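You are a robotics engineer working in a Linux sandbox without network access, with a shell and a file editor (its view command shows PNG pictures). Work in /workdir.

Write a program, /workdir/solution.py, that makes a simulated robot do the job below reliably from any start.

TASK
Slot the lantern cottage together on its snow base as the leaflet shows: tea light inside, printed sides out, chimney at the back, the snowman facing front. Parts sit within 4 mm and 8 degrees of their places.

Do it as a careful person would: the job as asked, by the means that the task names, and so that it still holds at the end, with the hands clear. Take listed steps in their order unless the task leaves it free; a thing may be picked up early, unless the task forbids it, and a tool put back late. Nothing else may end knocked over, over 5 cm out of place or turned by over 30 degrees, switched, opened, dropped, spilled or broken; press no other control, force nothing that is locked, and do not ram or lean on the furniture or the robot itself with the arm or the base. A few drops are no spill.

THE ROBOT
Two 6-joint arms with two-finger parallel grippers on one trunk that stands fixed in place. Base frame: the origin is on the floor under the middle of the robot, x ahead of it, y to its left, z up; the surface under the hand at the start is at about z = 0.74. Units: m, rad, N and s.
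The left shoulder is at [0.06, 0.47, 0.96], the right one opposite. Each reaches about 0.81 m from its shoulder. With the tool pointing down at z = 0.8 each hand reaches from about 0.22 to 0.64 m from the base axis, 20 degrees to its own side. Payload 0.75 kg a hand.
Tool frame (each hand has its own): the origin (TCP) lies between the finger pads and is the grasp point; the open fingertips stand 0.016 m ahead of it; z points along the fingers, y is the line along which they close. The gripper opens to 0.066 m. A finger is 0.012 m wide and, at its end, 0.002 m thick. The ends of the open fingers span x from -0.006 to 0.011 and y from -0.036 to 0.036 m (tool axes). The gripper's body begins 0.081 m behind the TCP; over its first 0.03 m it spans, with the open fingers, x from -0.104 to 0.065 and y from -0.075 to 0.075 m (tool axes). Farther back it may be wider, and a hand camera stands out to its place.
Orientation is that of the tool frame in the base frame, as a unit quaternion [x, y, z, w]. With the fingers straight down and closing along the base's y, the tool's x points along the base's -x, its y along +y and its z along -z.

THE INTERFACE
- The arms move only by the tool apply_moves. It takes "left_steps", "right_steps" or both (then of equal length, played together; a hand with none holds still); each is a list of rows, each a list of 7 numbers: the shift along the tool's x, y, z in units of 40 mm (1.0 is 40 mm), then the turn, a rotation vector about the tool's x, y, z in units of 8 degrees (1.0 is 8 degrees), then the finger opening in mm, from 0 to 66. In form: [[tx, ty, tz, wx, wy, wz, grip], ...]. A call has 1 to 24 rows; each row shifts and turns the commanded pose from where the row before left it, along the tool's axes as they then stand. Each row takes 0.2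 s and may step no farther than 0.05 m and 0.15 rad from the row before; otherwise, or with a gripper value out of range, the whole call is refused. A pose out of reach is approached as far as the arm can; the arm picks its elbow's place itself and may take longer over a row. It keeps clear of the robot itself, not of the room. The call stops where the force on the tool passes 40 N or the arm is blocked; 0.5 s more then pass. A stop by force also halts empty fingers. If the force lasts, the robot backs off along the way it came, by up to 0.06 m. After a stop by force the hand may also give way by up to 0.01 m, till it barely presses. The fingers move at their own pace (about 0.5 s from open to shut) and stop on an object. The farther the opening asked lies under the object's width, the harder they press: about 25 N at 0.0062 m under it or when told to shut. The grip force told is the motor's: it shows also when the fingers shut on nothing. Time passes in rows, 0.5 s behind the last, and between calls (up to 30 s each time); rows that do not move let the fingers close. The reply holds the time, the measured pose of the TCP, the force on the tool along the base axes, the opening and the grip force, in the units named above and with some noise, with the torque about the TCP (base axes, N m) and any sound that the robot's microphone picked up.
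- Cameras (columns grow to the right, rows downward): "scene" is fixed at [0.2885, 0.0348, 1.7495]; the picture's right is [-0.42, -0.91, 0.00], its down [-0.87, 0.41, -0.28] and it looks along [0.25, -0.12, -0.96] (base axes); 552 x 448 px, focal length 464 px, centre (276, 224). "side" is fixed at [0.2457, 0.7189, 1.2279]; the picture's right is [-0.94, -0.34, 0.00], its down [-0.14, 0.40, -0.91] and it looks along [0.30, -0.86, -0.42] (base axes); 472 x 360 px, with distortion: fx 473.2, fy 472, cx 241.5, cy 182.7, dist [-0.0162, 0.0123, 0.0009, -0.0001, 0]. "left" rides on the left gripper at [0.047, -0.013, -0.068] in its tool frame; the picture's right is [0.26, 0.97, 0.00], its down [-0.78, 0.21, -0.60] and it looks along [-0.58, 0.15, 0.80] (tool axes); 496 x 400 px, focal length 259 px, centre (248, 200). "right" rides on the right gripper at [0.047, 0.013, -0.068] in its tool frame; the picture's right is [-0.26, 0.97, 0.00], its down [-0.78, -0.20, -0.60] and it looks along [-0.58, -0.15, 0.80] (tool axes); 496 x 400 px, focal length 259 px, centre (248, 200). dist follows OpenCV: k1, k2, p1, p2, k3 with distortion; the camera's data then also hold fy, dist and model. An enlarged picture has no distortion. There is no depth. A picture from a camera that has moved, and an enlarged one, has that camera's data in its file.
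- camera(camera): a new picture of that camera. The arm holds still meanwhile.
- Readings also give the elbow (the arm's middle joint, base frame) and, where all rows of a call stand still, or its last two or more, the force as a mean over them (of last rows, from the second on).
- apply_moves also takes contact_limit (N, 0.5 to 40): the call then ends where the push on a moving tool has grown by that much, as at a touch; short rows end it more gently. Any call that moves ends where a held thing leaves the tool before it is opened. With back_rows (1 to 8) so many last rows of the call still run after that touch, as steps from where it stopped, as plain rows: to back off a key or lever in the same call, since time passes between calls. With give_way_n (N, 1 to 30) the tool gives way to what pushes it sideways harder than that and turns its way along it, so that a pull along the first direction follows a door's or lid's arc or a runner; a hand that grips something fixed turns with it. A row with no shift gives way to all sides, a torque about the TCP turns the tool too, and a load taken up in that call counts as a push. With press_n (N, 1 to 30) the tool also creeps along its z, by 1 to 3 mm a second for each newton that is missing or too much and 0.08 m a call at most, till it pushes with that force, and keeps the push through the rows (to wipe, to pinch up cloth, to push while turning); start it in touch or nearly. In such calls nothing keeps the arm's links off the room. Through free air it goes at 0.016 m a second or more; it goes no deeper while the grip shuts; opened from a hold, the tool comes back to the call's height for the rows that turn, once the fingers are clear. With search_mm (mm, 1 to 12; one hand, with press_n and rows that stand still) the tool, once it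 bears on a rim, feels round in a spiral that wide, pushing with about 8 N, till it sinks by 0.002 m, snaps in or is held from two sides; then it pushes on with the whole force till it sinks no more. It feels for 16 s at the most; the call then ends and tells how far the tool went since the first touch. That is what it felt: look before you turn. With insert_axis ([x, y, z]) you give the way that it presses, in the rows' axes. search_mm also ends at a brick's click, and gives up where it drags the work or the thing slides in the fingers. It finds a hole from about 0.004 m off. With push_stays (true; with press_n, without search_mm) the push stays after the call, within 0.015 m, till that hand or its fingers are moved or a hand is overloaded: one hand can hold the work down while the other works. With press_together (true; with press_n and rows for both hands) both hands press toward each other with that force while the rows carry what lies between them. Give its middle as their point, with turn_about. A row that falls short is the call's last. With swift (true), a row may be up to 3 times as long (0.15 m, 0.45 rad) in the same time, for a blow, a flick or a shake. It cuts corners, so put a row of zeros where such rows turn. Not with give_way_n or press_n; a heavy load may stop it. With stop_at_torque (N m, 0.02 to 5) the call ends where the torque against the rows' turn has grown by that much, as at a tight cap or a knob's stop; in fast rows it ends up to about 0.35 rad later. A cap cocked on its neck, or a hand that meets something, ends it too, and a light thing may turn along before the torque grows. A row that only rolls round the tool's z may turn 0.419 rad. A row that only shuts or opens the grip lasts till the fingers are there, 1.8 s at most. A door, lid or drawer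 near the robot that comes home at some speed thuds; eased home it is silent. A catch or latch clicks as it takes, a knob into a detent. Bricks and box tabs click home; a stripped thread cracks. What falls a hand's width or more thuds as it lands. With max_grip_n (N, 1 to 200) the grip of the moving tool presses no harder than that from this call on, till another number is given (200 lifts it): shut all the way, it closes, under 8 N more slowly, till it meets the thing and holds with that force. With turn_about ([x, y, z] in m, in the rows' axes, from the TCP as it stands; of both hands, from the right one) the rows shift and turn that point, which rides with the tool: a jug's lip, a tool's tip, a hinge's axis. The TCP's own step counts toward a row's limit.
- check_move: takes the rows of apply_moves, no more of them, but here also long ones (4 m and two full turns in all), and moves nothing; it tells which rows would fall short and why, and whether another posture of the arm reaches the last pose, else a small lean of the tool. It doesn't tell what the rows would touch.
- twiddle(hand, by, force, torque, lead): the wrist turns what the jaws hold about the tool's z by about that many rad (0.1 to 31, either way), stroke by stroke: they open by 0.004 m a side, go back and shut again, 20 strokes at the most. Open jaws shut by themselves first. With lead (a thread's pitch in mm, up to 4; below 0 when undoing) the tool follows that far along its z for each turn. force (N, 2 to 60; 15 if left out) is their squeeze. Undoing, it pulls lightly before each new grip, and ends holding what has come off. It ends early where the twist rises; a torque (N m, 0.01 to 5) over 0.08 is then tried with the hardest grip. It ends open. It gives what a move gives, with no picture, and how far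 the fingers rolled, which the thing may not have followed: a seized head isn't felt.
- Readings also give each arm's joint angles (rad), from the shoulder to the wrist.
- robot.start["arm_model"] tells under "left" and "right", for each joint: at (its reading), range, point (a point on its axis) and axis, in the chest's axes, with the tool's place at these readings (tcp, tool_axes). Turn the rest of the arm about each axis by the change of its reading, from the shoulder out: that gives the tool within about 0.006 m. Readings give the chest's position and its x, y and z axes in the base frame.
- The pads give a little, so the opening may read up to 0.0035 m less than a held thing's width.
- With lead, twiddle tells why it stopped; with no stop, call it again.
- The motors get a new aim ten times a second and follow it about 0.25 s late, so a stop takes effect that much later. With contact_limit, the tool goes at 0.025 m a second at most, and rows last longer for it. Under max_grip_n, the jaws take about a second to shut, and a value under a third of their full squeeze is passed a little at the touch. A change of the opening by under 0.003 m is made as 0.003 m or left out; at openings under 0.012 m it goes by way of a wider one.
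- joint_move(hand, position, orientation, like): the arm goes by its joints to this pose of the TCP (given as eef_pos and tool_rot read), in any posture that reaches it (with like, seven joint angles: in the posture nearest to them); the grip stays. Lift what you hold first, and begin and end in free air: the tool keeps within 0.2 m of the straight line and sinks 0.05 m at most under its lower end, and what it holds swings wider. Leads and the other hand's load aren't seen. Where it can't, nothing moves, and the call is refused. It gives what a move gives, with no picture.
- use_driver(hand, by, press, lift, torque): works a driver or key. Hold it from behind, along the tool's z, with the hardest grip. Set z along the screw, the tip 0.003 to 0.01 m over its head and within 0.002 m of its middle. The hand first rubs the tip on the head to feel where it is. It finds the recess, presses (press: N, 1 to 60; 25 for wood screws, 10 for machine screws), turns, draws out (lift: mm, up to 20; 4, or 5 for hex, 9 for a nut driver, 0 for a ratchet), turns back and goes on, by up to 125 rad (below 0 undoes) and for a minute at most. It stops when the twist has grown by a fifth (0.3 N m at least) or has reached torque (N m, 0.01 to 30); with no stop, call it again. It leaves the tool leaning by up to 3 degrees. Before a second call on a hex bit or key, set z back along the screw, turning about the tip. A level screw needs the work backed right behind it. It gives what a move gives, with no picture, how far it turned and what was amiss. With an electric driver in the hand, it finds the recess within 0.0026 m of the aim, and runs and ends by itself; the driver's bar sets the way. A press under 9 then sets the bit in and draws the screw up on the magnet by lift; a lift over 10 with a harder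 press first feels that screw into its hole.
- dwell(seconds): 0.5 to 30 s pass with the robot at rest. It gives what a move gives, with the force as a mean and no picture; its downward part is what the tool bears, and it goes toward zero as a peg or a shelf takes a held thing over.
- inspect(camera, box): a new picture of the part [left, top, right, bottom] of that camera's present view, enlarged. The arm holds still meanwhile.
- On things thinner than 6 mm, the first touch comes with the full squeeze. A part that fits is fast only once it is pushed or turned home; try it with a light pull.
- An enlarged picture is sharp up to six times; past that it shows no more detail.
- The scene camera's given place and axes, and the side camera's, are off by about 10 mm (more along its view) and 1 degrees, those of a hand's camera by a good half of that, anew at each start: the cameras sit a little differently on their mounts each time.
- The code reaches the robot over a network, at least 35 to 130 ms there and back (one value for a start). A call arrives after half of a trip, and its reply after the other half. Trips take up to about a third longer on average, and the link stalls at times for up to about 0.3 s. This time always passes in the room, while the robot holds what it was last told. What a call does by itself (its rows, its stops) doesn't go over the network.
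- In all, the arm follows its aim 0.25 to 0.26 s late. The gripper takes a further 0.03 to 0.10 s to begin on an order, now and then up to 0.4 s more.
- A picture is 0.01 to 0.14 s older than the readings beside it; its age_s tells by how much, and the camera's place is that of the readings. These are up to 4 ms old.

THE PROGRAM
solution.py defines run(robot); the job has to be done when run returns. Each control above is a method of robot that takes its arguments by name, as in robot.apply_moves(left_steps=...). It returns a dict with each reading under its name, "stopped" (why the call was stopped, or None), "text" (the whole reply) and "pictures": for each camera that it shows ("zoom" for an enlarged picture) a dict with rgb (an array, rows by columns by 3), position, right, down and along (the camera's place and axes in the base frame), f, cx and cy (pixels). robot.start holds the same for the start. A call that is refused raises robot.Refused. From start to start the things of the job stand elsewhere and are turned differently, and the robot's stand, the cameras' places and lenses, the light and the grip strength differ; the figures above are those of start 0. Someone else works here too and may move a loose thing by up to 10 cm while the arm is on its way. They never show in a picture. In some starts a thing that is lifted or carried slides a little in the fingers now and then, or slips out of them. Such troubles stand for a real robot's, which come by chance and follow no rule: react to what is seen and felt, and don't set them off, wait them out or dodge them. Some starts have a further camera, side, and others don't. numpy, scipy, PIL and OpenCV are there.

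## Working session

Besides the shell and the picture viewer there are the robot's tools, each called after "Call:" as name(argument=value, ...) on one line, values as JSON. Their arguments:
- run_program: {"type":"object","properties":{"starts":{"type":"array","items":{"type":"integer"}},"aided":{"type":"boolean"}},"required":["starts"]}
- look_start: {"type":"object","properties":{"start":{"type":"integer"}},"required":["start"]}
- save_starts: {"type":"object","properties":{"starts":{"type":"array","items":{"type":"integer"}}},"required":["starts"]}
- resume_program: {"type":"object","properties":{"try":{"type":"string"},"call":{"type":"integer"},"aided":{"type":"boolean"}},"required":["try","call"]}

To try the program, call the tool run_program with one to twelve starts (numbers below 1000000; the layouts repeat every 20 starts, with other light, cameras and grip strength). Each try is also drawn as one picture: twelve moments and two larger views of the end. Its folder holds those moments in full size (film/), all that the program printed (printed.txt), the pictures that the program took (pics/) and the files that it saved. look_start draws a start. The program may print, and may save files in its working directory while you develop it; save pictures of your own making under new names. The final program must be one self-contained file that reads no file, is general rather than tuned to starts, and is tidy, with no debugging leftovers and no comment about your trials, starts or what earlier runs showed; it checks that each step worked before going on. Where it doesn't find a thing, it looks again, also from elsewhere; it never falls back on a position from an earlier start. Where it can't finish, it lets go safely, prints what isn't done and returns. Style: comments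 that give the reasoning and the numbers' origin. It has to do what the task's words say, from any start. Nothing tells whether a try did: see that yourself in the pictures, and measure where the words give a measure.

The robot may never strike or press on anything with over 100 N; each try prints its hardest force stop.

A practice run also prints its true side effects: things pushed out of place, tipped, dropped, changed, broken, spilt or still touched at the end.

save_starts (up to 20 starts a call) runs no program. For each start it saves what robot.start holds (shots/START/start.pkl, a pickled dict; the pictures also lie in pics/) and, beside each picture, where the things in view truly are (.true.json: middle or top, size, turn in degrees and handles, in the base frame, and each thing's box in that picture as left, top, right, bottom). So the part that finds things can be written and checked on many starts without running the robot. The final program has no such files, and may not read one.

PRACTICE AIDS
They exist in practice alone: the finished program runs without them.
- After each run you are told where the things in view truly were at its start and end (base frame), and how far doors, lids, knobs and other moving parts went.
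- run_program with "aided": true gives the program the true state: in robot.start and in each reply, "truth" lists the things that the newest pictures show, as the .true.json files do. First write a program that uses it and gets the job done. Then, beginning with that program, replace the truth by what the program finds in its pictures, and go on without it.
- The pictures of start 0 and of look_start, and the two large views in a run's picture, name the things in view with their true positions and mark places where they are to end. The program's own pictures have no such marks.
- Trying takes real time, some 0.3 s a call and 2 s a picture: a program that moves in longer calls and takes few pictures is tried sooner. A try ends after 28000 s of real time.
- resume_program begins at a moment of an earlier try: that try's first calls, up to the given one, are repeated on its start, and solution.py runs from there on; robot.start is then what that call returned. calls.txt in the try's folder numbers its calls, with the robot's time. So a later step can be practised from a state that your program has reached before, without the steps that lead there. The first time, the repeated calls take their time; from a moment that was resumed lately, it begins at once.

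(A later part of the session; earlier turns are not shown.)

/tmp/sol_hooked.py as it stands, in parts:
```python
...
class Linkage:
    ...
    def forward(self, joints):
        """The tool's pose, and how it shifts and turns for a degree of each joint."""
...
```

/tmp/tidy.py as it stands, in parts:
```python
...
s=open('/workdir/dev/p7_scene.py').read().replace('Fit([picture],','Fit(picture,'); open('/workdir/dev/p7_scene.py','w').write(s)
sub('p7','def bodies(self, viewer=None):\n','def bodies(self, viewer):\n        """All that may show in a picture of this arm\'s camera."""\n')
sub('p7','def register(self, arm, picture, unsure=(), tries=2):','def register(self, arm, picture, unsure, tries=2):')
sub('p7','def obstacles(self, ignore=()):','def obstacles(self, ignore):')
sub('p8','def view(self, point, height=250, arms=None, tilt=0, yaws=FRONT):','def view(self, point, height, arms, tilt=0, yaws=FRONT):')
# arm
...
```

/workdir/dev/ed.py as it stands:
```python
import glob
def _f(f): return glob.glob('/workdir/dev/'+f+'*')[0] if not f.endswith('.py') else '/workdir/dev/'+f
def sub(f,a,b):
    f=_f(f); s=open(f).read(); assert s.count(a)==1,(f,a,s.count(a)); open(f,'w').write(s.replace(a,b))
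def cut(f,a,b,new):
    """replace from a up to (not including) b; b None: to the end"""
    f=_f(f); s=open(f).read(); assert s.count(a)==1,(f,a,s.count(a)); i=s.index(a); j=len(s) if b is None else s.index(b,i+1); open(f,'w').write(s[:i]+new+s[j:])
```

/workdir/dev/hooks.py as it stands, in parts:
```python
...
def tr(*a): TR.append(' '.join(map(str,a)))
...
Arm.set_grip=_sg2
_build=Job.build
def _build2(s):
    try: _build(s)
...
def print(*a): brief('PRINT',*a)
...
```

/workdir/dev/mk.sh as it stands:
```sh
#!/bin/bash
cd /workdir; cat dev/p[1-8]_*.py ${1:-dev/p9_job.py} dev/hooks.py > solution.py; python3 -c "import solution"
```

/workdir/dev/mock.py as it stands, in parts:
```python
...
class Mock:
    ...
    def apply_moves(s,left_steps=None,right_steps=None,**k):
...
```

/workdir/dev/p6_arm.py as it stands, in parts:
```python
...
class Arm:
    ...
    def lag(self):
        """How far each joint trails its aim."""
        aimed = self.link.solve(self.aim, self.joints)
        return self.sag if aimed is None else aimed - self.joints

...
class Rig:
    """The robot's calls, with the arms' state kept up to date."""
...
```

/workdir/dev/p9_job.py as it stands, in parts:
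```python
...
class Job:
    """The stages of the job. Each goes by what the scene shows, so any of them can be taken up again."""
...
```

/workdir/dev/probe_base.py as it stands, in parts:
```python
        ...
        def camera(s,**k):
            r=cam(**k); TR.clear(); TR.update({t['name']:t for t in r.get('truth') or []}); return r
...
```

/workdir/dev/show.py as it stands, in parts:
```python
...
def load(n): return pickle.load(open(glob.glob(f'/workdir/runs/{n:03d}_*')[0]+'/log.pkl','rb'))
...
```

View /tmp/a.png

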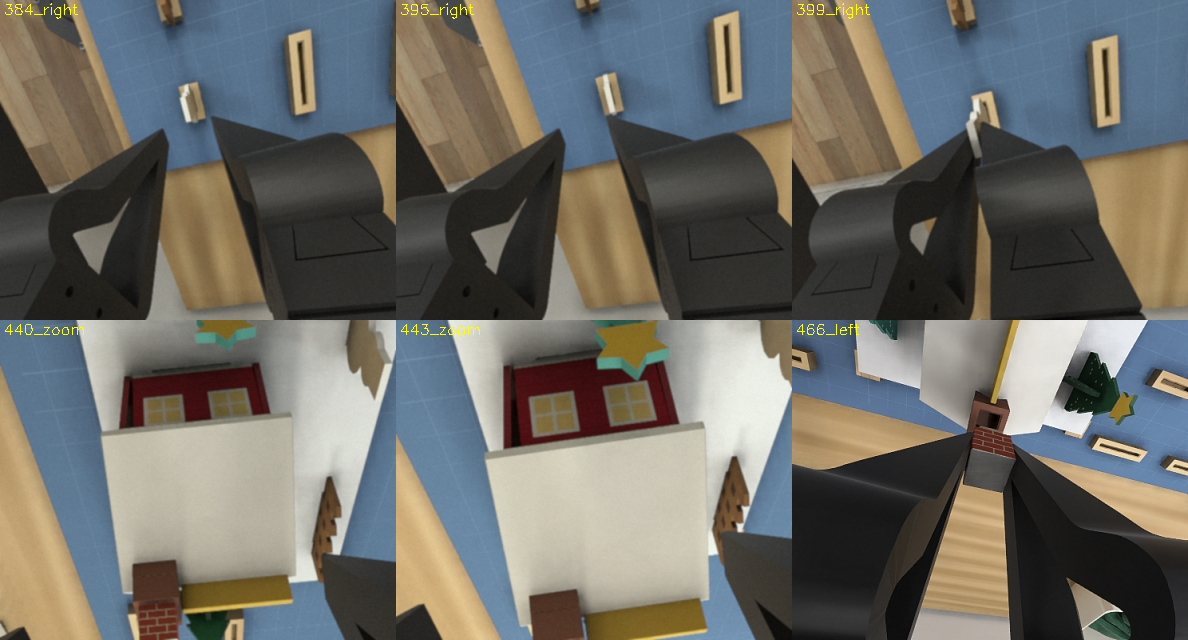

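Call:
run_program(starts=[3012,3013,3014,3015,3016,3017,3018,3019,3020,3021,3022,3023], aided=false)

```text
start 3012: the program ran to its end; ended at 794 s after 418 calls; force stops 0; side effects: none; picture: runs/073_start3012/film.png
truly, at the start (base frame, m): back gable middle [0.55, 0.245, 0.807], turned -90.0 degrees; door gable middle [0.55, 0.14, 0.807], turned -90.0 degrees; side wall middle [0.47, 0.245, 0.788], turned -90.0 degrees; side wall middle [0.47, 0.15, 0.788], turned -90.0 degrees; tall fir foot middle [0.55, -0.225, 0.786], turned -90.0 degrees; tall fir top middle [0.55, -0.32, 0.801], turned -90.0 degrees; short fir foot middle [0.47, -0.225, 0.78], turned -90.0 degrees; short fir top middle [0.47, -0.32, 0.791], turned -90.0 degrees; picket fence middle [0.38, -0.23, 0.774], turned -90.0 degrees; snowman middle [0.38, -0.32, 0.783], turned -90.0 degrees; battery tea light middle [0.365, 0.125, 0.767], turned 90.0 degrees; snowy roof middle [0.325, 0.234, 0.775], turned -156.0 degrees; chimney middle [0.345, -0.11, 0.768], turned -90.0 degrees; snow base middle [0.47, -0.04, 0.759], turned -90.0 degrees; blue project board middle [0.45, -0.04, 0.751], turned -90.0 degrees; leaflet middle [0.733, -0.029, 0.873], turned -94.0 degrees
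truly, at the end (base frame, m): back gable middle [0.516, -0.041, 0.809], turned 91.0 degrees; door gable middle [0.454, -0.042, 0.809], turned -89.0 degrees; side wall middle [0.485, -0.001, 0.79], turned -179.0 degrees; side wall middle [0.486, -0.082, 0.79], turned 1.0 degrees; tall fir foot middle [0.483, 0.047, 0.788], turned -89.0 degrees; tall fir top middle [0.483, 0.047, 0.812], turned 1.0 degrees; short fir foot middle [0.476, -0.13, 0.782], turned -89.0 degrees; short fir top middle [0.476, -0.129, 0.802], turned 1.0 degrees; picket fence middle [0.404, 0.017, 0.776], turned -89.0 degrees; snowman middle [0.409, -0.098, 0.785], turned -89.0 degrees; battery tea light middle [0.485, -0.042, 0.781], turned 167.0 degrees; snowy roof middle [0.485, -0.042, 0.849], turned -89.0 degrees; chimney middle [0.509, -0.041, 0.885], turned 1.0 degrees
The cottage is built.

start 3013: the program ran to its end; ended at 754 s after 418 calls; force stops 0; side effects: none; picture: runs/073_start3013/film.png
truly, at the start (base frame, m): back gable middle [0.6, 0.245, 0.807], turned -90.0 degrees; door gable middle [0.6, 0.14, 0.807], turned -90.0 degrees; side wall middle [0.52, 0.245, 0.788], turned -90.0 degrees; side wall middle [0.52, 0.15, 0.788], turned -90.0 degrees; tall fir foot middle [0.6, -0.225, 0.786], turned -90.0 degrees; tall fir top middle [0.6, -0.32, 0.801], turned -90.0 degrees; short fir foot middle [0.52, -0.225, 0.78], turned -90.0 degrees; short fir top middle [0.52, -0.32, 0.791], turned -90.0 degrees; picket fence middle [0.43, -0.23, 0.774], turned -90.0 degrees; snowman middle [0.43, -0.32, 0.783], turned -90.0 degrees; battery tea light middle [0.415, 0.125, 0.767], turned 90.0 degrees; snowy roof middle [0.42, 0.23, 0.78], turned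 -90.0 degrees; chimney middle [0.395, -0.11, 0.768], turned -90.0 degrees; snow base middle [0.52, -0.04, 0.759], turned -90.0 degrees; blue project board middle [0.5, -0.04, 0.751], turned -90.0 degrees
truly, at the end (base frame, m): back gable middle [0.56, -0.046, 0.809], turned 89.0 degrees; door gable middle [0.497, -0.045, 0.809], turned -91.0 degrees; side wall middle [0.529, -0.006, 0.79], turned 179.0 degrees; side wall middle [0.528, -0.087, 0.79], turned -1.0 degrees; tall fir foot middle [0.53, 0.042, 0.788], turned -91.0 degrees; tall fir top middle [0.53, 0.042, 0.813], turned -1.0 degrees; short fir foot middle [0.517, -0.133, 0.782], turned -92.0 degrees; short fir top middle [0.517, -0.134, 0.802], turned -1.0 degrees; picket fence middle [0.45, 0.016, 0.776], turned -91.0 degrees; snowman middle [0.45, -0.1, 0.785], turned -91.0 degrees; battery tea light middle [0.528, -0.046, 0.781], turned 78.0 degrees; snowy roof middle [0.527, -0.046, 0.849], turned -91.0 degrees; chimney middle [0.551, -0.046, 0.885], turned -1.0 degrees
The cottage is built.

start 3014: the program ran to its end; ended at 824 s after 457 calls; force stops 0; side effects: none; picture: runs/073_start3014/film.png
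truly, at the start (base frame, m): back gable middle [0.55, 0.195, 0.807], turned -90.0 degrees; door gable middle [0.55, 0.09, 0.807], turned -90.0 degrees; side wall middle [0.47, 0.195, 0.788], turned -90.0 degrees; side wall middle [0.47, 0.1, 0.788], turned -90.0 degrees; tall fir foot middle [0.55, -0.275, 0.786], turned -90.0 degrees; tall fir top middle [0.55, -0.37, 0.801], turned -90.0 degrees; short fir foot middle [0.47, -0.275, 0.78], turned -90.0 degrees; short fir top middle [0.47, -0.37, 0.791], turned -90.0 degrees; picket fence middle [0.38, -0.28, 0.774], turned -90.0 degrees; snowman middle [0.38, -0.37, 0.783], turned -90.0 degrees; battery tea light middle [0.373, 0.086, 0.767], turned -86.0 degrees; snowy roof middle [0.316, 0.187, 0.775], turned 160.0 degrees; chimney middle [0.345, -0.16, 0.768], turned -90.0 degrees; snow base middle [0.47, -0.09, 0.759], turned -90.0 degrees; blue project board middle [0.45, -0.09, 0.751], turned -90.0 degrees; leaflet middle [0.736, -0.095, 0.873], turned -91.0 degrees
truly, at the end (base frame, m): back gable middle [0.51, -0.09, 0.809], turned 90.0 degrees; door gable middle [0.447, -0.09, 0.809], turned -89.0 degrees; side wall middle [0.478, -0.049, 0.79], turned -180.0 degrees; side wall middle [0.478, -0.131, 0.79], turned 0.0 degrees; tall fir foot middle [0.478, -0.002, 0.788], turned -90.0 degrees; tall fir top middle [0.477, -0.002, 0.812], turned 0.0 degrees; short fir foot middle [0.469, -0.178, 0.782], turned -90.0 degrees; short fir top middle [0.469, -0.178, 0.802], turned 0.0 degrees; picket fence middle [0.398, -0.031, 0.776], turned -90.0 degrees; snowman middle [0.402, -0.146, 0.785], turned -90.0 degrees; battery tea light middle [0.479, -0.091, 0.781], turned -67.0 degrees; snowy roof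 middle [0.477, -0.09, 0.849], turned -90.0 degrees; chimney middle [0.501, -0.09, 0.885], turned 0.0 degrees; folded red t-shirt middle [0.445, 0.605, 0.771], turned -89.0 degrees; blue project board middle [0.433, -0.09, 0.751], turned -90.0 degrees; snow base middle [0.453, -0.09, 0.759], turned -90.0 degrees
The cottage is built.

start 3015: the program ran to its end; ended at 843 s after 455 calls; force stops 0; side effects: none; picture: runs/073_start3015/film.png
truly, at the start (base frame, m): back gable middle [0.6, 0.195, 0.807], turned -90.0 degrees; door gable middle [0.6, 0.09, 0.807], turned -90.0 degrees; side wall middle [0.52, 0.195, 0.788], turned -90.0 degrees; side wall middle [0.52, 0.1, 0.788], turned -90.0 degrees; tall fir foot middle [0.6, -0.275, 0.786], turned -90.0 degrees; tall fir top middle [0.6, -0.37, 0.801], turned -90.0 degrees; short fir foot middle [0.52, -0.275, 0.78], turned -90.0 degrees; short fir top middle [0.52, -0.37, 0.791], turned -90.0 degrees; picket fence middle [0.43, -0.28, 0.774], turned -90.0 degrees; snowman middle [0.43, -0.37, 0.783], turned -90.0 degrees; battery tea light middle [0.415, 0.075, 0.767], turned 90.0 degrees; snowy roof middle [0.382, 0.186, 0.775], turned -172.0 degrees; chimney middle [0.395, -0.16, 0.768], turned -90.0 degrees; snow base middle [0.52, -0.09, 0.759], turned -90.0 degrees; blue project board middle [0.5, -0.09, 0.751], turned -90.0 degrees
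truly, at the end (base frame, m): back gable middle [0.559, -0.09, 0.809], turned 90.0 degrees; door gable middle [0.496, -0.09, 0.809], turned -89.0 degrees; side wall middle [0.528, -0.05, 0.79], turned -179.0 degrees; side wall middle [0.528, -0.131, 0.79], turned 1.0 degrees; tall fir foot middle [0.527, -0.002, 0.788], turned -89.0 degrees; tall fir top middle [0.527, -0.003, 0.812], turned 1.0 degrees; short fir foot middle [0.519, -0.178, 0.782], turned -89.0 degrees; short fir top middle [0.519, -0.178, 0.802], turned 1.0 degrees; picket fence middle [0.447, -0.03, 0.776], turned -89.0 degrees; snowman middle [0.451, -0.145, 0.785], turned -90.0 degrees; battery tea light middle [0.529, -0.09, 0.781], turned 110.0 degrees; snowy roof middle [0.526, -0.09, 0.849], turned -89.0 degrees; chimney middle [0.55, -0.09, 0.885], turned 1.0 degrees
The cottage is built.

start 3016: the program ran to its end; ended at 828 s after 454 calls; force stops 0; side effects: none; picture: runs/073_start3016/film.png
truly, at the start (base frame, m): back gable middle [0.55, 0.195, 0.807], turned -90.0 degrees; door gable middle [0.55, 0.09, 0.807], turned -90.0 degrees; side wall middle [0.47, 0.195, 0.788], turned -90.0 degrees; side wall middle [0.47, 0.1, 0.788], turned -90.0 degrees; tall fir foot middle [0.55, -0.275, 0.786], turned -90.0 degrees; tall fir top middle [0.55, -0.37, 0.801], turned -90.0 degrees; short fir foot middle [0.47, -0.275, 0.78], turned -90.0 degrees; short fir top middle [0.47, -0.37, 0.791], turned -90.0 degrees; picket fence middle [0.38, -0.28, 0.774], turned -90.0 degrees; snowman middle [0.38, -0.37, 0.783], turned -90.0 degrees; battery tea light middle [0.365, 0.075, 0.767], turned 90.0 degrees; snowy roof middle [0.317, -0.034, 0.78],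 turned 73.0 degrees; chimney middle [0.345, -0.16, 0.768], turned -90.0 degrees; snow base middle [0.47, -0.09, 0.759], turned -90.0 degrees; blue project board middle [0.45, -0.09, 0.751], turned -90.0 degrees; leaflet middle [0.747, -0.114, 0.873], turned -100.0 degrees
truly, at the end (base frame, m): back gable middle [0.51, -0.091, 0.809], turned 91.0 degrees; door gable middle [0.447, -0.092, 0.809], turned -88.0 degrees; side wall middle [0.477, -0.051, 0.79], turned -178.0 degrees; side wall middle [0.479, -0.132, 0.79], turned 2.0 degrees; tall fir foot middle [0.476, -0.004, 0.788], turned -88.0 degrees; tall fir top middle [0.475, -0.004, 0.812], turned 1.0 degrees; short fir foot middle [0.471, -0.179, 0.782], turned -88.0 degrees; short fir top middle [0.471, -0.179, 0.802], turned 1.0 degrees; picket fence middle [0.397, -0.034, 0.776], turned -88.0 degrees; snowman middle [0.403, -0.149, 0.785], turned -88.0 degrees; battery tea light middle [0.479, -0.092, 0.781], turned 140.0 degrees; snowy roof middle [0.479, -0.091, 0.849], turned -89.0 degrees; chimney middle [0.503, -0.091, 0.885], turned 2.0 degrees; blue project board middle [0.433, -0.093, 0.751], turned -88.0 degrees; snow base middle [0.453, -0.092, 0.759], turned -88.0 degrees
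The cottage is built.

start 3017: the program ran to its end; ended at 815 s after 427 calls; force stops 0; side effects: none; picture: runs/073_start3017/film.png
truly, at the start (base frame, m): back gable middle [0.65, 0.245, 0.807], turned -90.0 degrees; door gable middle [0.65, 0.14, 0.807], turned -90.0 degrees; side wall middle [0.57, 0.245, 0.788], turned -90.0 degrees; side wall middle [0.57, 0.15, 0.788], turned -90.0 degrees; tall fir foot middle [0.65, -0.225, 0.786], turned -90.0 degrees; tall fir top middle [0.65, -0.32, 0.801], turned -90.0 degrees; short fir foot middle [0.57, -0.225, 0.78], turned -90.0 degrees; short fir top middle [0.57, -0.32, 0.791], turned -90.0 degrees; picket fence middle [0.48, -0.23, 0.774], turned -90.0 degrees; snowman middle [0.48, -0.32, 0.783], turned -90.0 degrees; battery tea light middle [0.465, 0.125, 0.767], turned 90.0 degrees; snowy roof middle [0.417, 0.224, 0.775], turned -4.0 degrees; chimney middle [0.445, -0.11, 0.768], turned -90.0 degrees; folded red t-shirt middle [0.545, 0.656, 0.771], turned -89.0 degrees; folded red t-shirt middle [0.555, 0.66, 0.75], turned -91.0 degrees; blue project board middle [0.55, -0.04, 0.751], turned -90.0 degrees
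truly, at the end (base frame, m): back gable middle [0.614, -0.044, 0.809], turned 90.0 degrees; door gable middle [0.55, -0.043, 0.809], turned -90.0 degrees; side wall middle [0.583, -0.003, 0.79], turned 180.0 degrees; side wall middle [0.582, -0.085, 0.79], turned 0.0 degrees; tall fir foot middle [0.582, 0.044, 0.788], turned -90.0 degrees; tall fir top middle [0.582, 0.043, 0.812], turned 0.0 degrees; short fir foot middle [0.572, -0.132, 0.782], turned -90.0 degrees; short fir top middle [0.572, -0.131, 0.802], turned 0.0 degrees; picket fence middle [0.503, 0.017, 0.776], turned -90.0 degrees; snowman middle [0.505, -0.099, 0.785], turned -90.0 degrees; battery tea light middle [0.582, -0.044, 0.781], turned 41.0 degrees; snowy roof middle [0.58, -0.044, 0.849], turned -91.0 degrees; chimney middle [0.605, -0.044, 0.885], turned -1.0 degrees; folded red t-shirt middle [0.545, 0.656, 0.771], turned -89.0 degrees; folded red t-shirt middle [0.555, 0.66, 0.75], turned -91.0 degrees
the left hand didn't get there
the left hand didn't get there
the left hand didn't get there
the left hand didn't get there
The cottage is built.

start 3018: the program ran to its end; ended at 778 s after 414 calls; force stops 0; side effects: none; picture: runs/073_start3018/film.png
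truly, at the start (base frame, m): back gable middle [0.6, 0.245, 0.807], turned -90.0 degrees; door gable middle [0.6, 0.14, 0.807], turned -90.0 degrees; side wall middle [0.52, 0.245, 0.788], turned -90.0 degrees; side wall middle [0.52, 0.15, 0.788], turned -90.0 degrees; tall fir foot middle [0.6, -0.225, 0.786], turned -90.0 degrees; tall fir top middle [0.6, -0.32, 0.801], turned -90.0 degrees; short fir foot middle [0.52, -0.225, 0.78], turned -90.0 degrees; short fir top middle [0.52, -0.32, 0.791], turned -90.0 degrees; picket fence middle [0.43, -0.23, 0.774], turned -90.0 degrees; snowman middle [0.43, -0.32, 0.783], turned -90.0 degrees; battery tea light middle [0.409, 0.131, 0.767], turned -119.0 degrees; snowy roof middle [0.42, 0.23, 0.78], turned -90.0 degrees; chimney middle [0.348, -0.126, 0.752], turned -14.0 degrees; blue project board middle [0.5, -0.04, 0.751], turned -90.0 degrees; snow base middle [0.52, -0.04, 0.759], turned -90.0 degrees
truly, at the end (base frame, m): back gable middle [0.564, -0.039, 0.809], turned 91.0 degrees; door gable middle [0.501, -0.04, 0.809], turned -89.0 degrees; side wall middle [0.532, 0.001, 0.79], turned -179.0 degrees; side wall middle [0.534, -0.08, 0.79], turned 1.0 degrees; tall fir foot middle [0.53, 0.048, 0.788], turned -89.0 degrees; tall fir top middle [0.53, 0.047, 0.812], turned 1.0 degrees; short fir foot middle [0.525, -0.128, 0.782], turned -88.0 degrees; short fir top middle [0.525, -0.129, 0.803], turned 1.0 degrees; picket fence middle [0.452, 0.019, 0.776], turned -89.0 degrees; snowman middle [0.457, -0.097, 0.785], turned -88.0 degrees; battery tea light middle [0.533, -0.041, 0.781], turned -37.0 degrees; snowy roof middle [0.532, -0.039, 0.849], turned -89.0 degrees; chimney middle [0.556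, -0.039, 0.885], turned -89.0 degrees; folded red t-shirt middle [0.495, 0.655, 0.771], turned -89.0 degrees; folded red t-shirt middle [0.505, 0.659, 0.75], turned -91.0 degrees
The cottage is built.

start 3019: the program ran to its end; ended at 758 s after 413 calls; force stops 0; side effects: none; picture: runs/073_start3019/film.png
truly, at the start (base frame, m): back gable middle [0.5, 0.195, 0.807], turned -90.0 degrees; door gable middle [0.5, 0.09, 0.807], turned -90.0 degrees; side wall middle [0.42, 0.195, 0.788], turned -90.0 degrees; side wall middle [0.42, 0.1, 0.788], turned -90.0 degrees; tall fir foot middle [0.5, -0.275, 0.786], turned -90.0 degrees; tall fir top middle [0.5, -0.37, 0.801], turned -90.0 degrees; short fir foot middle [0.42, -0.275, 0.78], turned -90.0 degrees; short fir top middle [0.42, -0.37, 0.791], turned -90.0 degrees; picket fence middle [0.33, -0.28, 0.774], turned -90.0 degrees; snowman middle [0.33, -0.37, 0.783], turned -90.0 degrees; battery tea light middle [0.315, 0.075, 0.767], turned 90.0 degrees; snowy roof middle [0.352, 0.191, 0.78], turned 107.0 degrees; chimney middle [0.295, -0.16, 0.768], turned -90.0 degrees; snow base middle [0.42, -0.09, 0.759], turned -90.0 degrees; blue project board middle [0.4, -0.09, 0.751], turned -90.0 degrees; leaflet middle [0.698, -0.068, 0.873], turned -100.0 degrees
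truly, at the end (base frame, m): back gable middle [0.462, -0.093, 0.809], turned 90.0 degrees; door gable middle [0.399, -0.093, 0.809], turned -90.0 degrees; side wall middle [0.43, -0.053, 0.79], turned -180.0 degrees; side wall middle [0.431, -0.134, 0.79], turned 0.0 degrees; tall fir foot middle [0.43, -0.005, 0.788], turned -90.0 degrees; tall fir top middle [0.429, -0.005, 0.812], turned 0.0 degrees; short fir foot middle [0.421, -0.181, 0.782], turned -90.0 degrees; short fir top middle [0.421, -0.181, 0.802], turned 0.0 degrees; picket fence middle [0.35, -0.033, 0.776], turned -90.0 degrees; snowman middle [0.353, -0.149, 0.785], turned -90.0 degrees; battery tea light middle [0.431, -0.093, 0.781], turned 107.0 degrees; snowy roof middle [0.429, -0.093, 0.849], turned -89.0 degrees; chimney middle [0.453, -0.093, 0.885], turned 1.0 degrees; snow base middle [0.405, -0.093, 0.759], turned -90.0 degrees; blue project board middle [0.385, -0.093, 0.751], turned -90.0 degrees
The cottage is built.

start 3020: the program ran to its end; ended at 837 s after 451 calls; force stops 0; side effects: none; picture: runs/073_start3020/film.png
truly, at the start (base frame, m): back gable middle [0.65, 0.245, 0.807], turned -90.0 degrees; door gable middle [0.65, 0.14, 0.807], turned -90.0 degrees; side wall middle [0.57, 0.245, 0.788], turned -90.0 degrees; side wall middle [0.57, 0.15, 0.788], turned -90.0 degrees; tall fir foot middle [0.65, -0.225, 0.786], turned -90.0 degrees; tall fir top middle [0.65, -0.32, 0.801], turned -90.0 degrees; short fir foot middle [0.57, -0.225, 0.78], turned -90.0 degrees; short fir top middle [0.57, -0.32, 0.791], turned -90.0 degrees; picket fence middle [0.48, -0.23, 0.774], turned -90.0 degrees; snowman middle [0.48, -0.32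, 0.783], turned -90.0 degrees; battery tea light middle [0.45, 0.127, 0.767], turned 114.0 degrees; snowy roof middle [0.441, 0.217, 0.775], turned 172.0 degrees; chimney middle [0.445, -0.11, 0.768], turned -90.0 degrees; folded red t-shirt middle [0.545, 0.656, 0.771], turned -89.0 degrees; blue project board middle [0.55, -0.04, 0.751], turned -90.0 degrees; folded red t-shirt middle [0.555, 0.66, 0.75], turned -91.0 degrees
truly, at the end (base frame, m): back gable middle [0.613, -0.042, 0.809], turned 91.0 degrees; door gable middle [0.551, -0.043, 0.809], turned -89.0 degrees; side wall middle [0.581, -0.002, 0.79], turned -179.0 degrees; side wall middle [0.583, -0.083, 0.79], turned 1.0 degrees; tall fir foot middle [0.58, 0.045, 0.788], turned -89.0 degrees; tall fir top middle [0.58, 0.045, 0.812], turned -180.0 degrees; short fir foot middle [0.574, -0.131, 0.782], turned -89.0 degrees; short fir top middle [0.574, -0.131, 0.802], turned 2.0 degrees; picket fence middle [0.501, 0.016, 0.776], turned -88.0 degrees; snowman middle [0.507, -0.099, 0.785], turned -89.0 degrees; battery tea light middle [0.583, -0.043, 0.781], turned 100.0 degrees; snowy roof middle [0.581, -0.043, 0.849], turned -89.0 degrees; chimney middle [0.605, -0.042, 0.885], turned 1.0 degrees; folded red t-shirt middle [0.545, 0.656, 0.771], turned -89.0 degrees; folded red t-shirt middle [0.555, 0.66, 0.75], turned -91.0 degrees
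the left hand didn't get there
the left hand didn't get there
The cottage is built.

start 3021: the program ran to its end; ended at 718 s after 402 calls; force stops 0; side effects: none; picture: runs/073_start3021/film.png
truly, at the start (base frame, m): back gable middle [0.5, 0.245, 0.807], turned -90.0 degrees; door gable middle [0.5, 0.14, 0.807], turned -90.0 degrees; side wall middle [0.42, 0.245, 0.788], turned -90.0 degrees; side wall middle [0.42, 0.15, 0.788], turned -90.0 degrees; tall fir foot middle [0.5, -0.225, 0.786], turned -90.0 degrees; tall fir top middle [0.5, -0.32, 0.801], turned -90.0 degrees; short fir foot middle [0.42, -0.225, 0.78], turned -90.0 degrees; short fir top middle [0.42, -0.32, 0.791], turned -90.0 degrees; picket fence middle [0.33, -0.23, 0.774], turned -90.0 degrees; snowman middle [0.33, -0.32, 0.783], turned -90.0 degrees; battery tea light middle [0.302, 0.137, 0.767], turned -130.0 degrees; snowy roof middle [0.32, 0.23, 0.78], turned -90.0 degrees; chimney middle [0.317, -0.126, 0.764], turned 28.0 degrees; snow base middle [0.42, -0.04, 0.759], turned -90.0 degrees; blue project board middle [0.4, -0.04, 0.751], turned -90.0 degrees; leaflet middle [0.697, -0.025, 0.873], turned -84.0 degrees
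truly, at the end (base frame, m): back gable middle [0.462, -0.04, 0.809], turned 90.0 degrees; door gable middle [0.399, -0.04, 0.809], turned -90.0 degrees; side wall middle [0.43, 0.001, 0.79], turned -179.0 degrees; side wall middle [0.431, -0.08, 0.79], turned 1.0 degrees; tall fir foot middle [0.43, 0.048, 0.788], turned -90.0 degrees; tall fir top middle [0.429, 0.047, 0.812], turned -1.0 degrees; short fir foot middle [0.421, -0.128, 0.782], turned -90.0 degrees; short fir top middle [0.422, -0.128, 0.802], turned 1.0 degrees; picket fence middle [0.35, 0.02, 0.776], turned -90.0 degrees; snowman middle [0.354, -0.095, 0.785], turned -90.0 degrees; battery tea light middle [0.431, -0.041, 0.781], turned -113.0 degrees; snowy roof middle [0.43, -0.04, 0.849], turned -90.0 degrees; chimney middle [0.454, -0.04, 0.885], turned 90.0 degrees
The cottage is built.

start 3022: the program ran to its end; ended at 786 s after 423 calls; force stops 0; side effects: none; picture: runs/073_start3022/film.png
truly, at the start (base frame, m): back gable middle [0.55, 0.195, 0.807], turned -90.0 degrees; door gable middle [0.55, 0.09, 0.807], turned -90.0 degrees; side wall middle [0.47, 0.195, 0.788], turned -90.0 degrees; side wall middle [0.47, 0.1, 0.788], turned -90.0 degrees; tall fir foot middle [0.55, -0.275, 0.786], turned -90.0 degrees; tall fir top middle [0.55, -0.37, 0.801], turned -90.0 degrees; short fir foot middle [0.47, -0.275, 0.78], turned -90.0 degrees; short fir top middle [0.47, -0.37, 0.791], turned -90.0 degrees; picket fence middle [0.38, -0.28, 0.774], turned -90.0 degrees; snowman middle [0.38, -0.37, 0.783], turned -90.0 degrees; battery tea light middle [0.365, 0.075, 0.767], turned 90.0 degrees; snowy roof middle [0.37, 0.18, 0.78], turned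 -90.0 degrees; chimney middle [0.29, -0.15, 0.754], turned 92.0 degrees; snow base middle [0.47, -0.09, 0.759], turned -90.0 degrees; blue project board middle [0.45, -0.09, 0.751], turned -90.0 degrees; leaflet middle [0.73, -0.04, 0.873], turned -95.0 degrees
truly, at the end (base frame, m): back gable middle [0.51, -0.093, 0.809], turned 90.0 degrees; door gable middle [0.447, -0.092, 0.809], turned -90.0 degrees; side wall middle [0.479, -0.053, 0.79], turned 180.0 degrees; side wall middle [0.478, -0.134, 0.79], turned 0.0 degrees; tall fir foot middle [0.479, -0.004, 0.788], turned -90.0 degrees; tall fir top middle [0.479, -0.005, 0.812], turned 0.0 degrees; short fir foot middle [0.468, -0.181, 0.782], turned -91.0 degrees; short fir top middle [0.467, -0.181, 0.802], turned -1.0 degrees; picket fence middle [0.399, -0.032, 0.776], turned -90.0 degrees; snowman middle [0.401, -0.147, 0.785], turned -91.0 degrees; battery tea light middle [0.479, -0.093, 0.781], turned 168.0 degrees; snowy roof middle [0.477, -0.092, 0.849], turned -90.0 degrees; chimney middle [0.501, -0.093, 0.885], turned 0.0 degrees; blue project board middle [0.433, -0.093, 0.751], turned -90.0 degrees; snow base middle [0.453, -0.093, 0.759], turned -90.0 degrees
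The cottage is built.

start 3023: the program ran to its end; ended at 807 s after 448 calls; force stops 0; side effects: none; picture: runs/073_start3023/film.png
truly, at the start (base frame, m): back gable middle [0.6, 0.245, 0.807], turned -90.0 degrees; door gable middle [0.6, 0.14, 0.807], turned -90.0 degrees; side wall middle [0.52, 0.245, 0.788], turned -90.0 degrees; side wall middle [0.52, 0.15, 0.788], turned -90.0 degrees; tall fir foot middle [0.6, -0.225, 0.786], turned -90.0 degrees; tall fir top middle [0.6, -0.32, 0.801], turned -90.0 degrees; short fir foot middle [0.52, -0.225, 0.78], turned -90.0 degrees; short fir top middle [0.52, -0.32, 0.791], turned -90.0 degrees; picket fence middle [0.43, -0.23, 0.774], turned -90.0 degrees; snowman middle [0.43, -0.32, 0.783], turned -90.0 degrees; battery tea light middle [0.413, 0.14, 0.767], turned -139.0 degrees; snowy roof middle [0.349, 0.234, 0.778], turned 99.0 degrees; chimney middle [0.395, -0.11, 0.768], turned -90.0 degrees; folded red t-shirt middle [0.495, 0.655, 0.771], turned -89.0 degrees; folded red t-shirt middle [0.505, 0.659, 0.75], turned -91.0 degrees; blue project board middle [0.5, -0.04, 0.751], turned -90.0 degrees
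truly, at the end (base frame, m): back gable middle [0.561, -0.037, 0.809], turned 90.0 degrees; door gable middle [0.498, -0.037, 0.809], turned -90.0 degrees; side wall middle [0.53, 0.003, 0.79], turned -179.0 degrees; side wall middle [0.53, -0.078, 0.79], turned 0.0 degrees; tall fir foot middle [0.529, 0.051, 0.788], turned -90.0 degrees; tall fir top middle [0.529, 0.05, 0.812], turned 0.0 degrees; short fir foot middle [0.52, -0.125, 0.782], turned -90.0 degrees; short fir top middle [0.52, -0.125, 0.802], turned 0.0 degrees; picket fence middle [0.45, 0.023, 0.776], turned -90.0 degrees; snowman middle [0.453, -0.092, 0.785], turned -90.0 degrees; battery tea light middle [0.53, -0.037, 0.781], turned -91.0 degrees; snowy roof middle [0.53, -0.037, 0.849], turned -89.0 degrees; chimney middle [0.554, -0.037, 0.885], turned 1.0 degrees; folded red t-shirt middle [0.495, 0.655, 0.771], turned -89.0 degrees; folded red t-shirt middle [0.505, 0.659, 0.75], turned -91.0 degrees
The cottage is built.
```

View /workdir/runs/073_start3017/film.png

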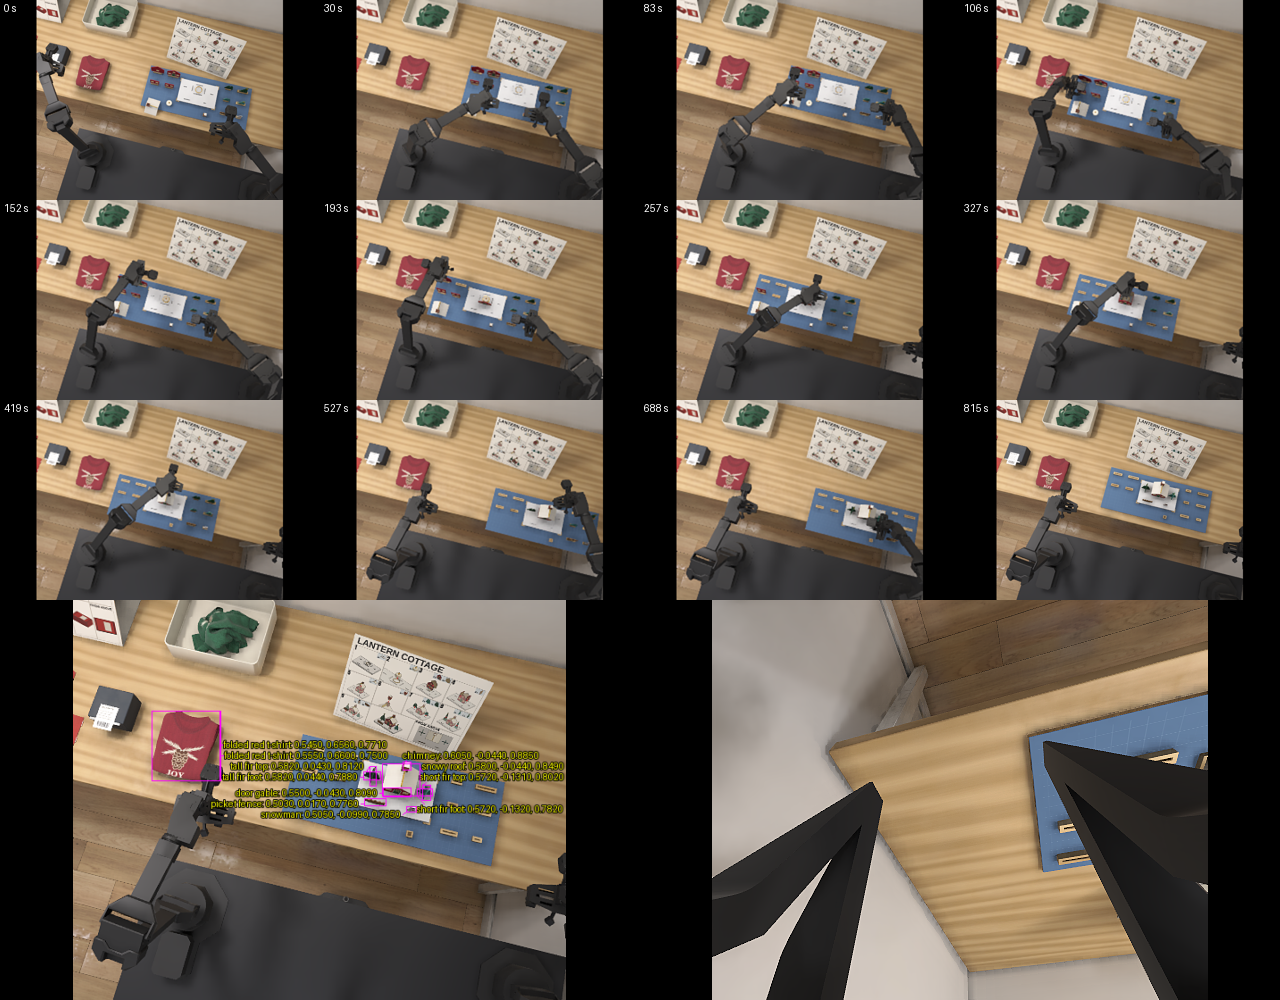

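```bash
cd /workdir; python3 - <<'EOF'
import glob,json,re
import numpy as np
for run in ('073_start3017','073_start3020'):
    calls=[l.split() for l in open(f'/workdir/runs/{run}/calls.txt') if l[0].isdigit()]
    pics=[f for f in sorted(glob.glob(f'/workdir/runs/{run}/pics/*.json')) if not f.split('/')[-1].startswith('000')]
    cams=[c for c in calls if c[3] in('camera','inspect')]
    print(run,len(pics),len(cams)); out=[]; last=0
    for f,c in zip(pics,cams):
        d=json.load(open(f)); n=f.split('/')[-1][:-5]; k=int(c[0])
        if k-last>9 or k<45: out.append(f"c{k}(+{k-last}) t{c[1]} {n} {(np.array(d['position'])*1000).round().astype(int).tolist()}")
        last=k
    print('\n'.join(out))
EOF
```

```text
073_start3017 121 121
c4(+4) t9.8 005_left [347, 139, 1062]
c6(+2) t11.2 008_zoom [347, 138, 1061]
c8(+2) t12.6 010_zoom [347, 138, 1061]
c9(+1) t12.8 011_left [347, 138, 1061]
c12(+3) t26.3 015_right [343, -120, 1067]
c14(+2) t27.9 017_zoom [344, -120, 1067]
c16(+2) t29.3 019_zoom [344, -120, 1067]
c17(+1) t29.5 020_right [344, -120, 1067]
c18(+1) t30.4 021_zoom [344, -120, 1067]
c20(+2) t42.7 025_left [400, 276, 922]
c25(+5) t51.5 031_left [396, 272, 903]
c27(+2) t57.0 034_left [416, 214, 902]
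c33(+6) t67.6 041_left [376, 215, 1088]
c35(+2) t83.3 044_right [470, -369, 912]
c37(+2) t89.5 047_left [563, 362, 885]
c47(+10) t108.8 060_left [451, 552, 895]
c86(+10) t183.2 106_left [428, 207, 956]
c110(+10) t225.1 133_left [514, 205, 957]
c132(+10) t267.5 158_left [438, 99, 932]
c242(+19) t481.6 278_right [519, -462, 924]
c263(+10) t520.2 300_right [470, -189, 928]
c319(+11) t612.6 359_right [434, -133, 964]
c349(+10) t657.9 391_right [407, -306, 934]
c420(+10) t789.6 465_left [550, 285, 923]
073_start3020 128 128
c3(+3) t8.6 004_left [351, 176, 1062]
c5(+2) t10.1 006_zoom [351, 176, 1062]
c7(+2) t11.5 008_zoom [351, 176, 1062]
c10(+3) t14.5 012_left [367, 178, 1019]
c12(+2) t16.0 014_zoom [367, 179, 1019]
c14(+2) t17.5 016_zoom [367, 179, 1018]
c15(+1) t17.7 017_left [367, 179, 1018]
c18(+3) t33.6 021_right [352, -120, 1068]
c20(+2) t35.1 023_zoom [352, -119, 1067]
c22(+2) t36.6 025_zoom [353, -119, 1067]
c23(+1) t36.8 026_right [353, -119, 1067]
c24(+1) t38.1 027_zoom [353, -119, 1067]
c26(+2) t50.0 031_left [422, 269, 921]
c32(+6) t60.8 038_left [425, 258, 908]
c34(+2) t66.7 041_left [420, 214, 900]
c40(+6) t76.6 048_left [377, 211, 1081]
c42(+2) t93.4 051_right [485, -369, 916]
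c44(+2) t99.0 054_left [557, 360, 882]
c54(+10) t117.5 067_left [447, 550, 891]
c94(+12) t193.5 114_left [444, 204, 927]
c108(+13) t211.7 129_left [429, 204, 960]
c133(+10) t254.1 157_left [516, 200, 962]
c246(+11) t460.9 281_left [467, 131, 1020]
c272(+19) t518.9 309_right [531, -469, 927]
c357(+12) t663.0 398_right [443, -149, 966]
c386(+10) t706.5 429_right [409, -321, 934]
c445(+10) t815.8 490_left [541, 279, 925]
```

```bash
cd /workdir; python3 - <<'EOF'
import glob,json,re
import numpy as np
for run,a,b in (('073_start3017',212,256),('073_start3020',244,284),('072_start3000',225,262)):
    calls=[l.split() for l in open(f'/workdir/runs/{run}/calls.txt') if l[0].isdigit()]
    pics=[f for f in sorted(glob.glob(f'/workdir/runs/{run}/pics/*.json')) if not f.split('/')[-1].startswith('000')]
    cams=[c for c in calls if c[3] in('camera','inspect')]; P={c[0]:f for f,c in zip(pics,cams)}
    print(run); out=[]; t=0
    for c in calls:
        dt=float(c[1])-t; t=float(c[1])
        if a<=int(c[0])<=b:
            if c[0] in P: f=P[c[0]]; out.append(f"\n c{c[0]} {f.split('/')[-1][:-5]} {(np.array(json.load(open(f))['position'])*1000).round().astype(int).tolist()}")
            else: out.append(f'{dt:.1f}')
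    print(' '.join(out))
EOF
```

```text
073_start3017
1.0 0.8 1.2 2.0 
 c216 250_left [463, 136, 1019] 6.1 
 c218 252_left [503, 317, 1006] 
 c219 253_zoom [503, 317, 1006] 8.8 
 c221 255_left [451, 480, 918] 5.3 
 c223 258_right [352, -174, 910] 2.9 2.0 1.5 2.0 2.1 2.3 2.1 2.2 1.0 2.2 2.8 1.0 1.1 2.1 1.0 1.0 2.0 5.8 
 c242 278_right [519, -462, 924] 3.7 1.2 2.0 
 c246 282_right [520, -460, 909] 6.3 5.9 3.6 
 c250 287_right [470, -190, 909] 1.9 
 c252 289_right [468, -190, 899] 
 c253 290_zoom [468, -190, 899] 1.8 1.4 1.4
073_start3020
1.2 2.2 
 c246 281_left [467, 131, 1020] 6.2 
 c248 283_left [503, 315, 1006] 
 c249 284_zoom [503, 315, 1006] 8.3 
 c251 286_left [453, 475, 918] 4.9 
 c253 289_right [372, -181, 912] 3.0 2.3 1.4 2.2 2.1 2.0 2.1 2.3 1.0 1.4 2.8 1.1 1.0 2.0 1.1 1.0 2.0 6.8 
 c272 309_right [531, -469, 927] 3.9 1.4 1.3 2.0 
 c277 314_right [530, -469, 912] 6.5 5.7 3.6 
 c281 319_right [474, -204, 913] 2.1 
 c283 321_right [476, -202, 903] 
 c284 322_zoom [476, -202, 903]
072_start3000
2.0 
 c226 260_left [441, 140, 998] 6.1 
 c228 262_left [500, 323, 1007] 
 c229 263_zoom [499, 323, 1008] 8.8 
 c231 266_left [319, 131, 894] 3.0 1.1 2.0 
 c235 270_left [318, 131, 876] 5.3 
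 c237 272_left [460, 139, 989] 
 c238 273_left [460, 139, 988] 2.5 
 c240 275_left [461, 140, 974] 
 c241 276_zoom [461, 140, 974] 2.0 1.4 1.2 0.8 1.1 2.0 
 c248 284_left [462, 138, 1012] 5.5 
 c250 286_left [500, 321, 1010] 
 c251 287_zoom [500, 321, 1010] 9.2 3.4 
 c254 290_left [473, 439, 918] 5.0 
 c256 292_right [365, -171, 913] 2.7 2.0 1.4 2.1 2.0 2.0
```

```bash
cd /workdir; cp solution.py /tmp/final_k.py; cmp solution.py bak/k/solution.py && echo same; cat > solution.py <<'EOF'
import numpy as np
def brief(r):
    print({k:r[k] for k in r if k.startswith('left') and 'torque' not in k}, r.get('stopped'))
def run(robot):
    print(robot.start['text'][:900]); brief(robot.start)
    robot.camera(camera='scene'); robot.camera(camera='left')
    print(robot.check_move(left_steps=[[0,0,-0.4,0,0,0,32]]*5)['text'][:700])
    r=robot.apply_moves(left_steps=[[0,0,-0.4,0,0,0,32]]*3); print(r['text'][:400]); brief(r)
    robot.camera(camera='scene')
EOF
python3 - <<'EOF'
calls=[l.split() for l in open('/workdir/runs/073_start3017/calls.txt') if l[0].isdigit()]
t=0; s=[]
for c in calls:
    dt=float(c[1])-t; t=float(c[1])
    if int(c[0])>400 or int(c[0])<50: s.append(f'{c[0]}:'+(f'{dt:.1f}' if c[3].startswith('app') else 'C'))
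print(' '.join(s))
EOF
```

```text
same
1:5.6 2:3.1 3:1.0 4:C 5:1.3 6:C 7:1.3 8:C 9:C 10:12.4 11:1.0 12:C 13:1.6 14:C 15:1.3 16:C 17:C 18:C 19:12.2 20:C 21:4.1 22:1.4 23:1.2 24:2.0 25:C 26:5.4 27:C 28:2.6 29:1.2 30:2.0 31:2.0 32:2.7 33:C 34:15.6 35:C 36:6.1 37:C 38:3.6 39:2.0 40:1.5 41:2.0 42:2.1 43:2.1 44:1.0 45:2.3 46:2.6 47:C 48:C 49:15.8 401:1.0 402:1.0 403:2.0 404:1.0 405:1.0 406:2.1 407:3.2 408:C 409:2.1 410:C 411:3.0 412:1.8 413:1.4 414:2.1 415:2.1 416:2.0 417:1.0 418:2.3 419:2.7 420:C 421:C 422:4.1 423:3.3 424:C 425:C 426:11.0 427:5.0
```

Call:
resume_program(try="073_start3017", call=234, aided=true)

```text
start 3017: the program ran to its end; ended at 469 s after 5 calls; force stops 0; side effects: none; picture: runs/074_start3017/film.png
truly, at the start (base frame, m): back gable middle [0.65, 0.245, 0.807], turned -90.0 degrees; door gable middle [0.65, 0.14, 0.807], turned -90.0 degrees; side wall middle [0.57, 0.245, 0.788], turned -90.0 degrees; side wall middle [0.57, 0.15, 0.788], turned -90.0 degrees; tall fir foot middle [0.65, -0.225, 0.786], turned -90.0 degrees; tall fir top middle [0.65, -0.32, 0.801], turned -90.0 degrees; short fir foot middle [0.57, -0.225, 0.78], turned -90.0 degrees; short fir top middle [0.57, -0.32, 0.791], turned -90.0 degrees; picket fence middle [0.48, -0.23, 0.774], turned -90.0 degrees; snowman middle [0.48, -0.32, 0.783], turned -90.0 degrees; battery tea light middle [0.465, 0.125, 0.767], turned 90.0 degrees; snowy roof middle [0.417, 0.224, 0.775], turned -4.0 degrees; chimney middle [0.445, -0.11, 0.768], turned -90.0 degrees; folded red t-shirt middle [0.545, 0.656, 0.771], turned -89.0 degrees; folded red t-shirt middle [0.555, 0.66, 0.75], turned -91.0 degrees; blue project board middle [0.55, -0.04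, 0.751], turned -90.0 degrees
truly, at the end (base frame, m): back gable middle [0.511, -0.232, 0.809], turned 89.0 degrees; door gable middle [0.447, -0.23, 0.809], turned -91.0 degrees; side wall middle [0.48, -0.191, 0.79], turned 179.0 degrees; side wall middle [0.479, -0.272, 0.79], turned -1.0 degrees; tall fir foot middle [0.531, -0.417, 0.786], turned -91.0 degrees; tall fir top middle [0.529, -0.512, 0.801], turned -91.0 degrees; short fir foot middle [0.451, -0.416, 0.78], turned -91.0 degrees; short fir top middle [0.449, -0.511, 0.791], turned -91.0 degrees; picket fence middle [0.361, -0.42, 0.774], turned -91.0 degrees; snowman middle [0.359, -0.51, 0.783], turned -91.0 degrees; battery tea light middle [0.479, -0.231, 0.781], turned 41.0 degrees; snowy roof middle [0.477, -0.231, 0.849], turned -91.0 degrees; chimney middle [0.501, -0.232, 0.885], turned -1.0 degrees; blue project board middle [0.434, -0.231, 0.751], turned -91.0 degrees; snow base middle [0.454, -0.231, 0.759], turned -91.0 degrees; leaflet middle [0.838, -0.007, 0.873], turned -98.0 degrees
t: 467.4
left_eef_pos: [0.4537, 0.0535, 0.8373]
left_tool_rot: [0.719, 0.695, 0.008, -0.016]
left_contact_force: [1.5, -0.3, -4.4]
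left_torque: [-0.17, -0.21, 0.01]
left_opening: 0.0318
left_finger_force: 0.0
left_joint angles: [0.819, 0.984, 0.0, 0.721, -0.016, 1.471, -0.785]
left_elbow: [0.253, 0.263, 1.0771]
right_eef_pos: [0.3591, -0.5047, 0.8516]
right_tool_rot: [-0.691, 0.722, 0.018, 0.003]
right_contact_force: [0.1, 0.9, -4.5]
right_torque: [0.0, -0.24, -0.03]
right_opening: 0.0319
right_finger_force: 0.0
right_joint angles: [-0.133, 0.086, 0.0, 2.227, 0.035, 0.855, -1.684]
right_elbow: [0.144, -0.481, 1.2539]
left joints allow a turn about the tool's z of: [2.269, -3.84]
right joints allow a turn about the tool's z of: [4.712, -1.222]
chest position: [0.0001, -0.0, 0.9601]
chest axes: [[1.0, 0.0, 0.0], [0.0, 1.0, 0.0], [0.0, 0.0, 1.0]]
{'left_eef_pos': [0.4537, 0.0535, 0.8373], 'left_tool_rot': [0.719, 0.695, 0.008, -0.016], 'left_contact_force': [1.5, -0.3, -4.4], 'left_opening': 0.0318, 'left_finger_force': 0.0, 'left_joint angles': [0.819, 0.984, 0.0, 0.721, -0.016, 1.471, -0.785], 'left_elbow': [0.253, 0.263, 1.0771], "left joints allow a turn about the tool's z of": [2.269, -3.84]} None
every row is in reach
t: 469.0
left_eef_pos: [0.4559, 0.051, 0.8889]
left_tool_rot: [0.719, 0.695, 0.008, -0.013]
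left_contact_force: [-1.8, 2.1, -3.9]
left_torque: [-0.17, -0.17, 0.0]
left_opening: 0.0318
left_finger_force: 0.0
left_joint angles: [0.819, 0.977, 0.0, 0.56, -0.016, 1.63, -0.787]
left_elbow: [0.2531, 0.264, 1.078]
right_eef_pos: [0.3595, -0.5048, 0.852]
right_tool_rot: [-0.691, 0.722, 0.018, 0.003]
right
{'left_eef_pos': [0.4559, 0.051, 0.8889], 'left_tool_rot': [0.719, 0.695, 0.008, -0.013], 'left_contact_force': [-1.8, 2.1, -3.9], 'left_opening': 0.0318, 'left_finger_force': 0.0, 'left_joint angles': [0.819, 0.977, 0.0, 0.56, -0.016, 1.63, -0.787], 'left_elbow': [0.2531, 0.264, 1.078], "left joints allow a turn about the tool's z of": [2.269, -3.84]} None
```

```bash
cd /workdir; cat > /tmp/e.py <<'EOF'
exec(open('/workdir/dev/ed.py').read())
sub('hooks.py','_build=Job.build\n','''_tog=Rig.together
def _tog2(s,paths):
    sags={a:a.sag.copy() for a in paths}
    try: _tog(s,paths)
    finally:
        for a,p in paths.items():
            m=(a.reading-a.link.forward(p[-1])[0])[:3,3]
            tr(f'  miss c{CALLS[0]}',a.side[0],'%.1f'%np.linalg.norm(m),m,'dq',a.joints-p[-1],'sag',sags[a],'lag',a.lag(),'way',a.ways[-1],'q',a.joints.round())
Rig.together=_tog2
_build=Job.build
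''')
EOF
python3 /tmp/e.py; bash dev/mk.sh
```

```text
(no output)
```

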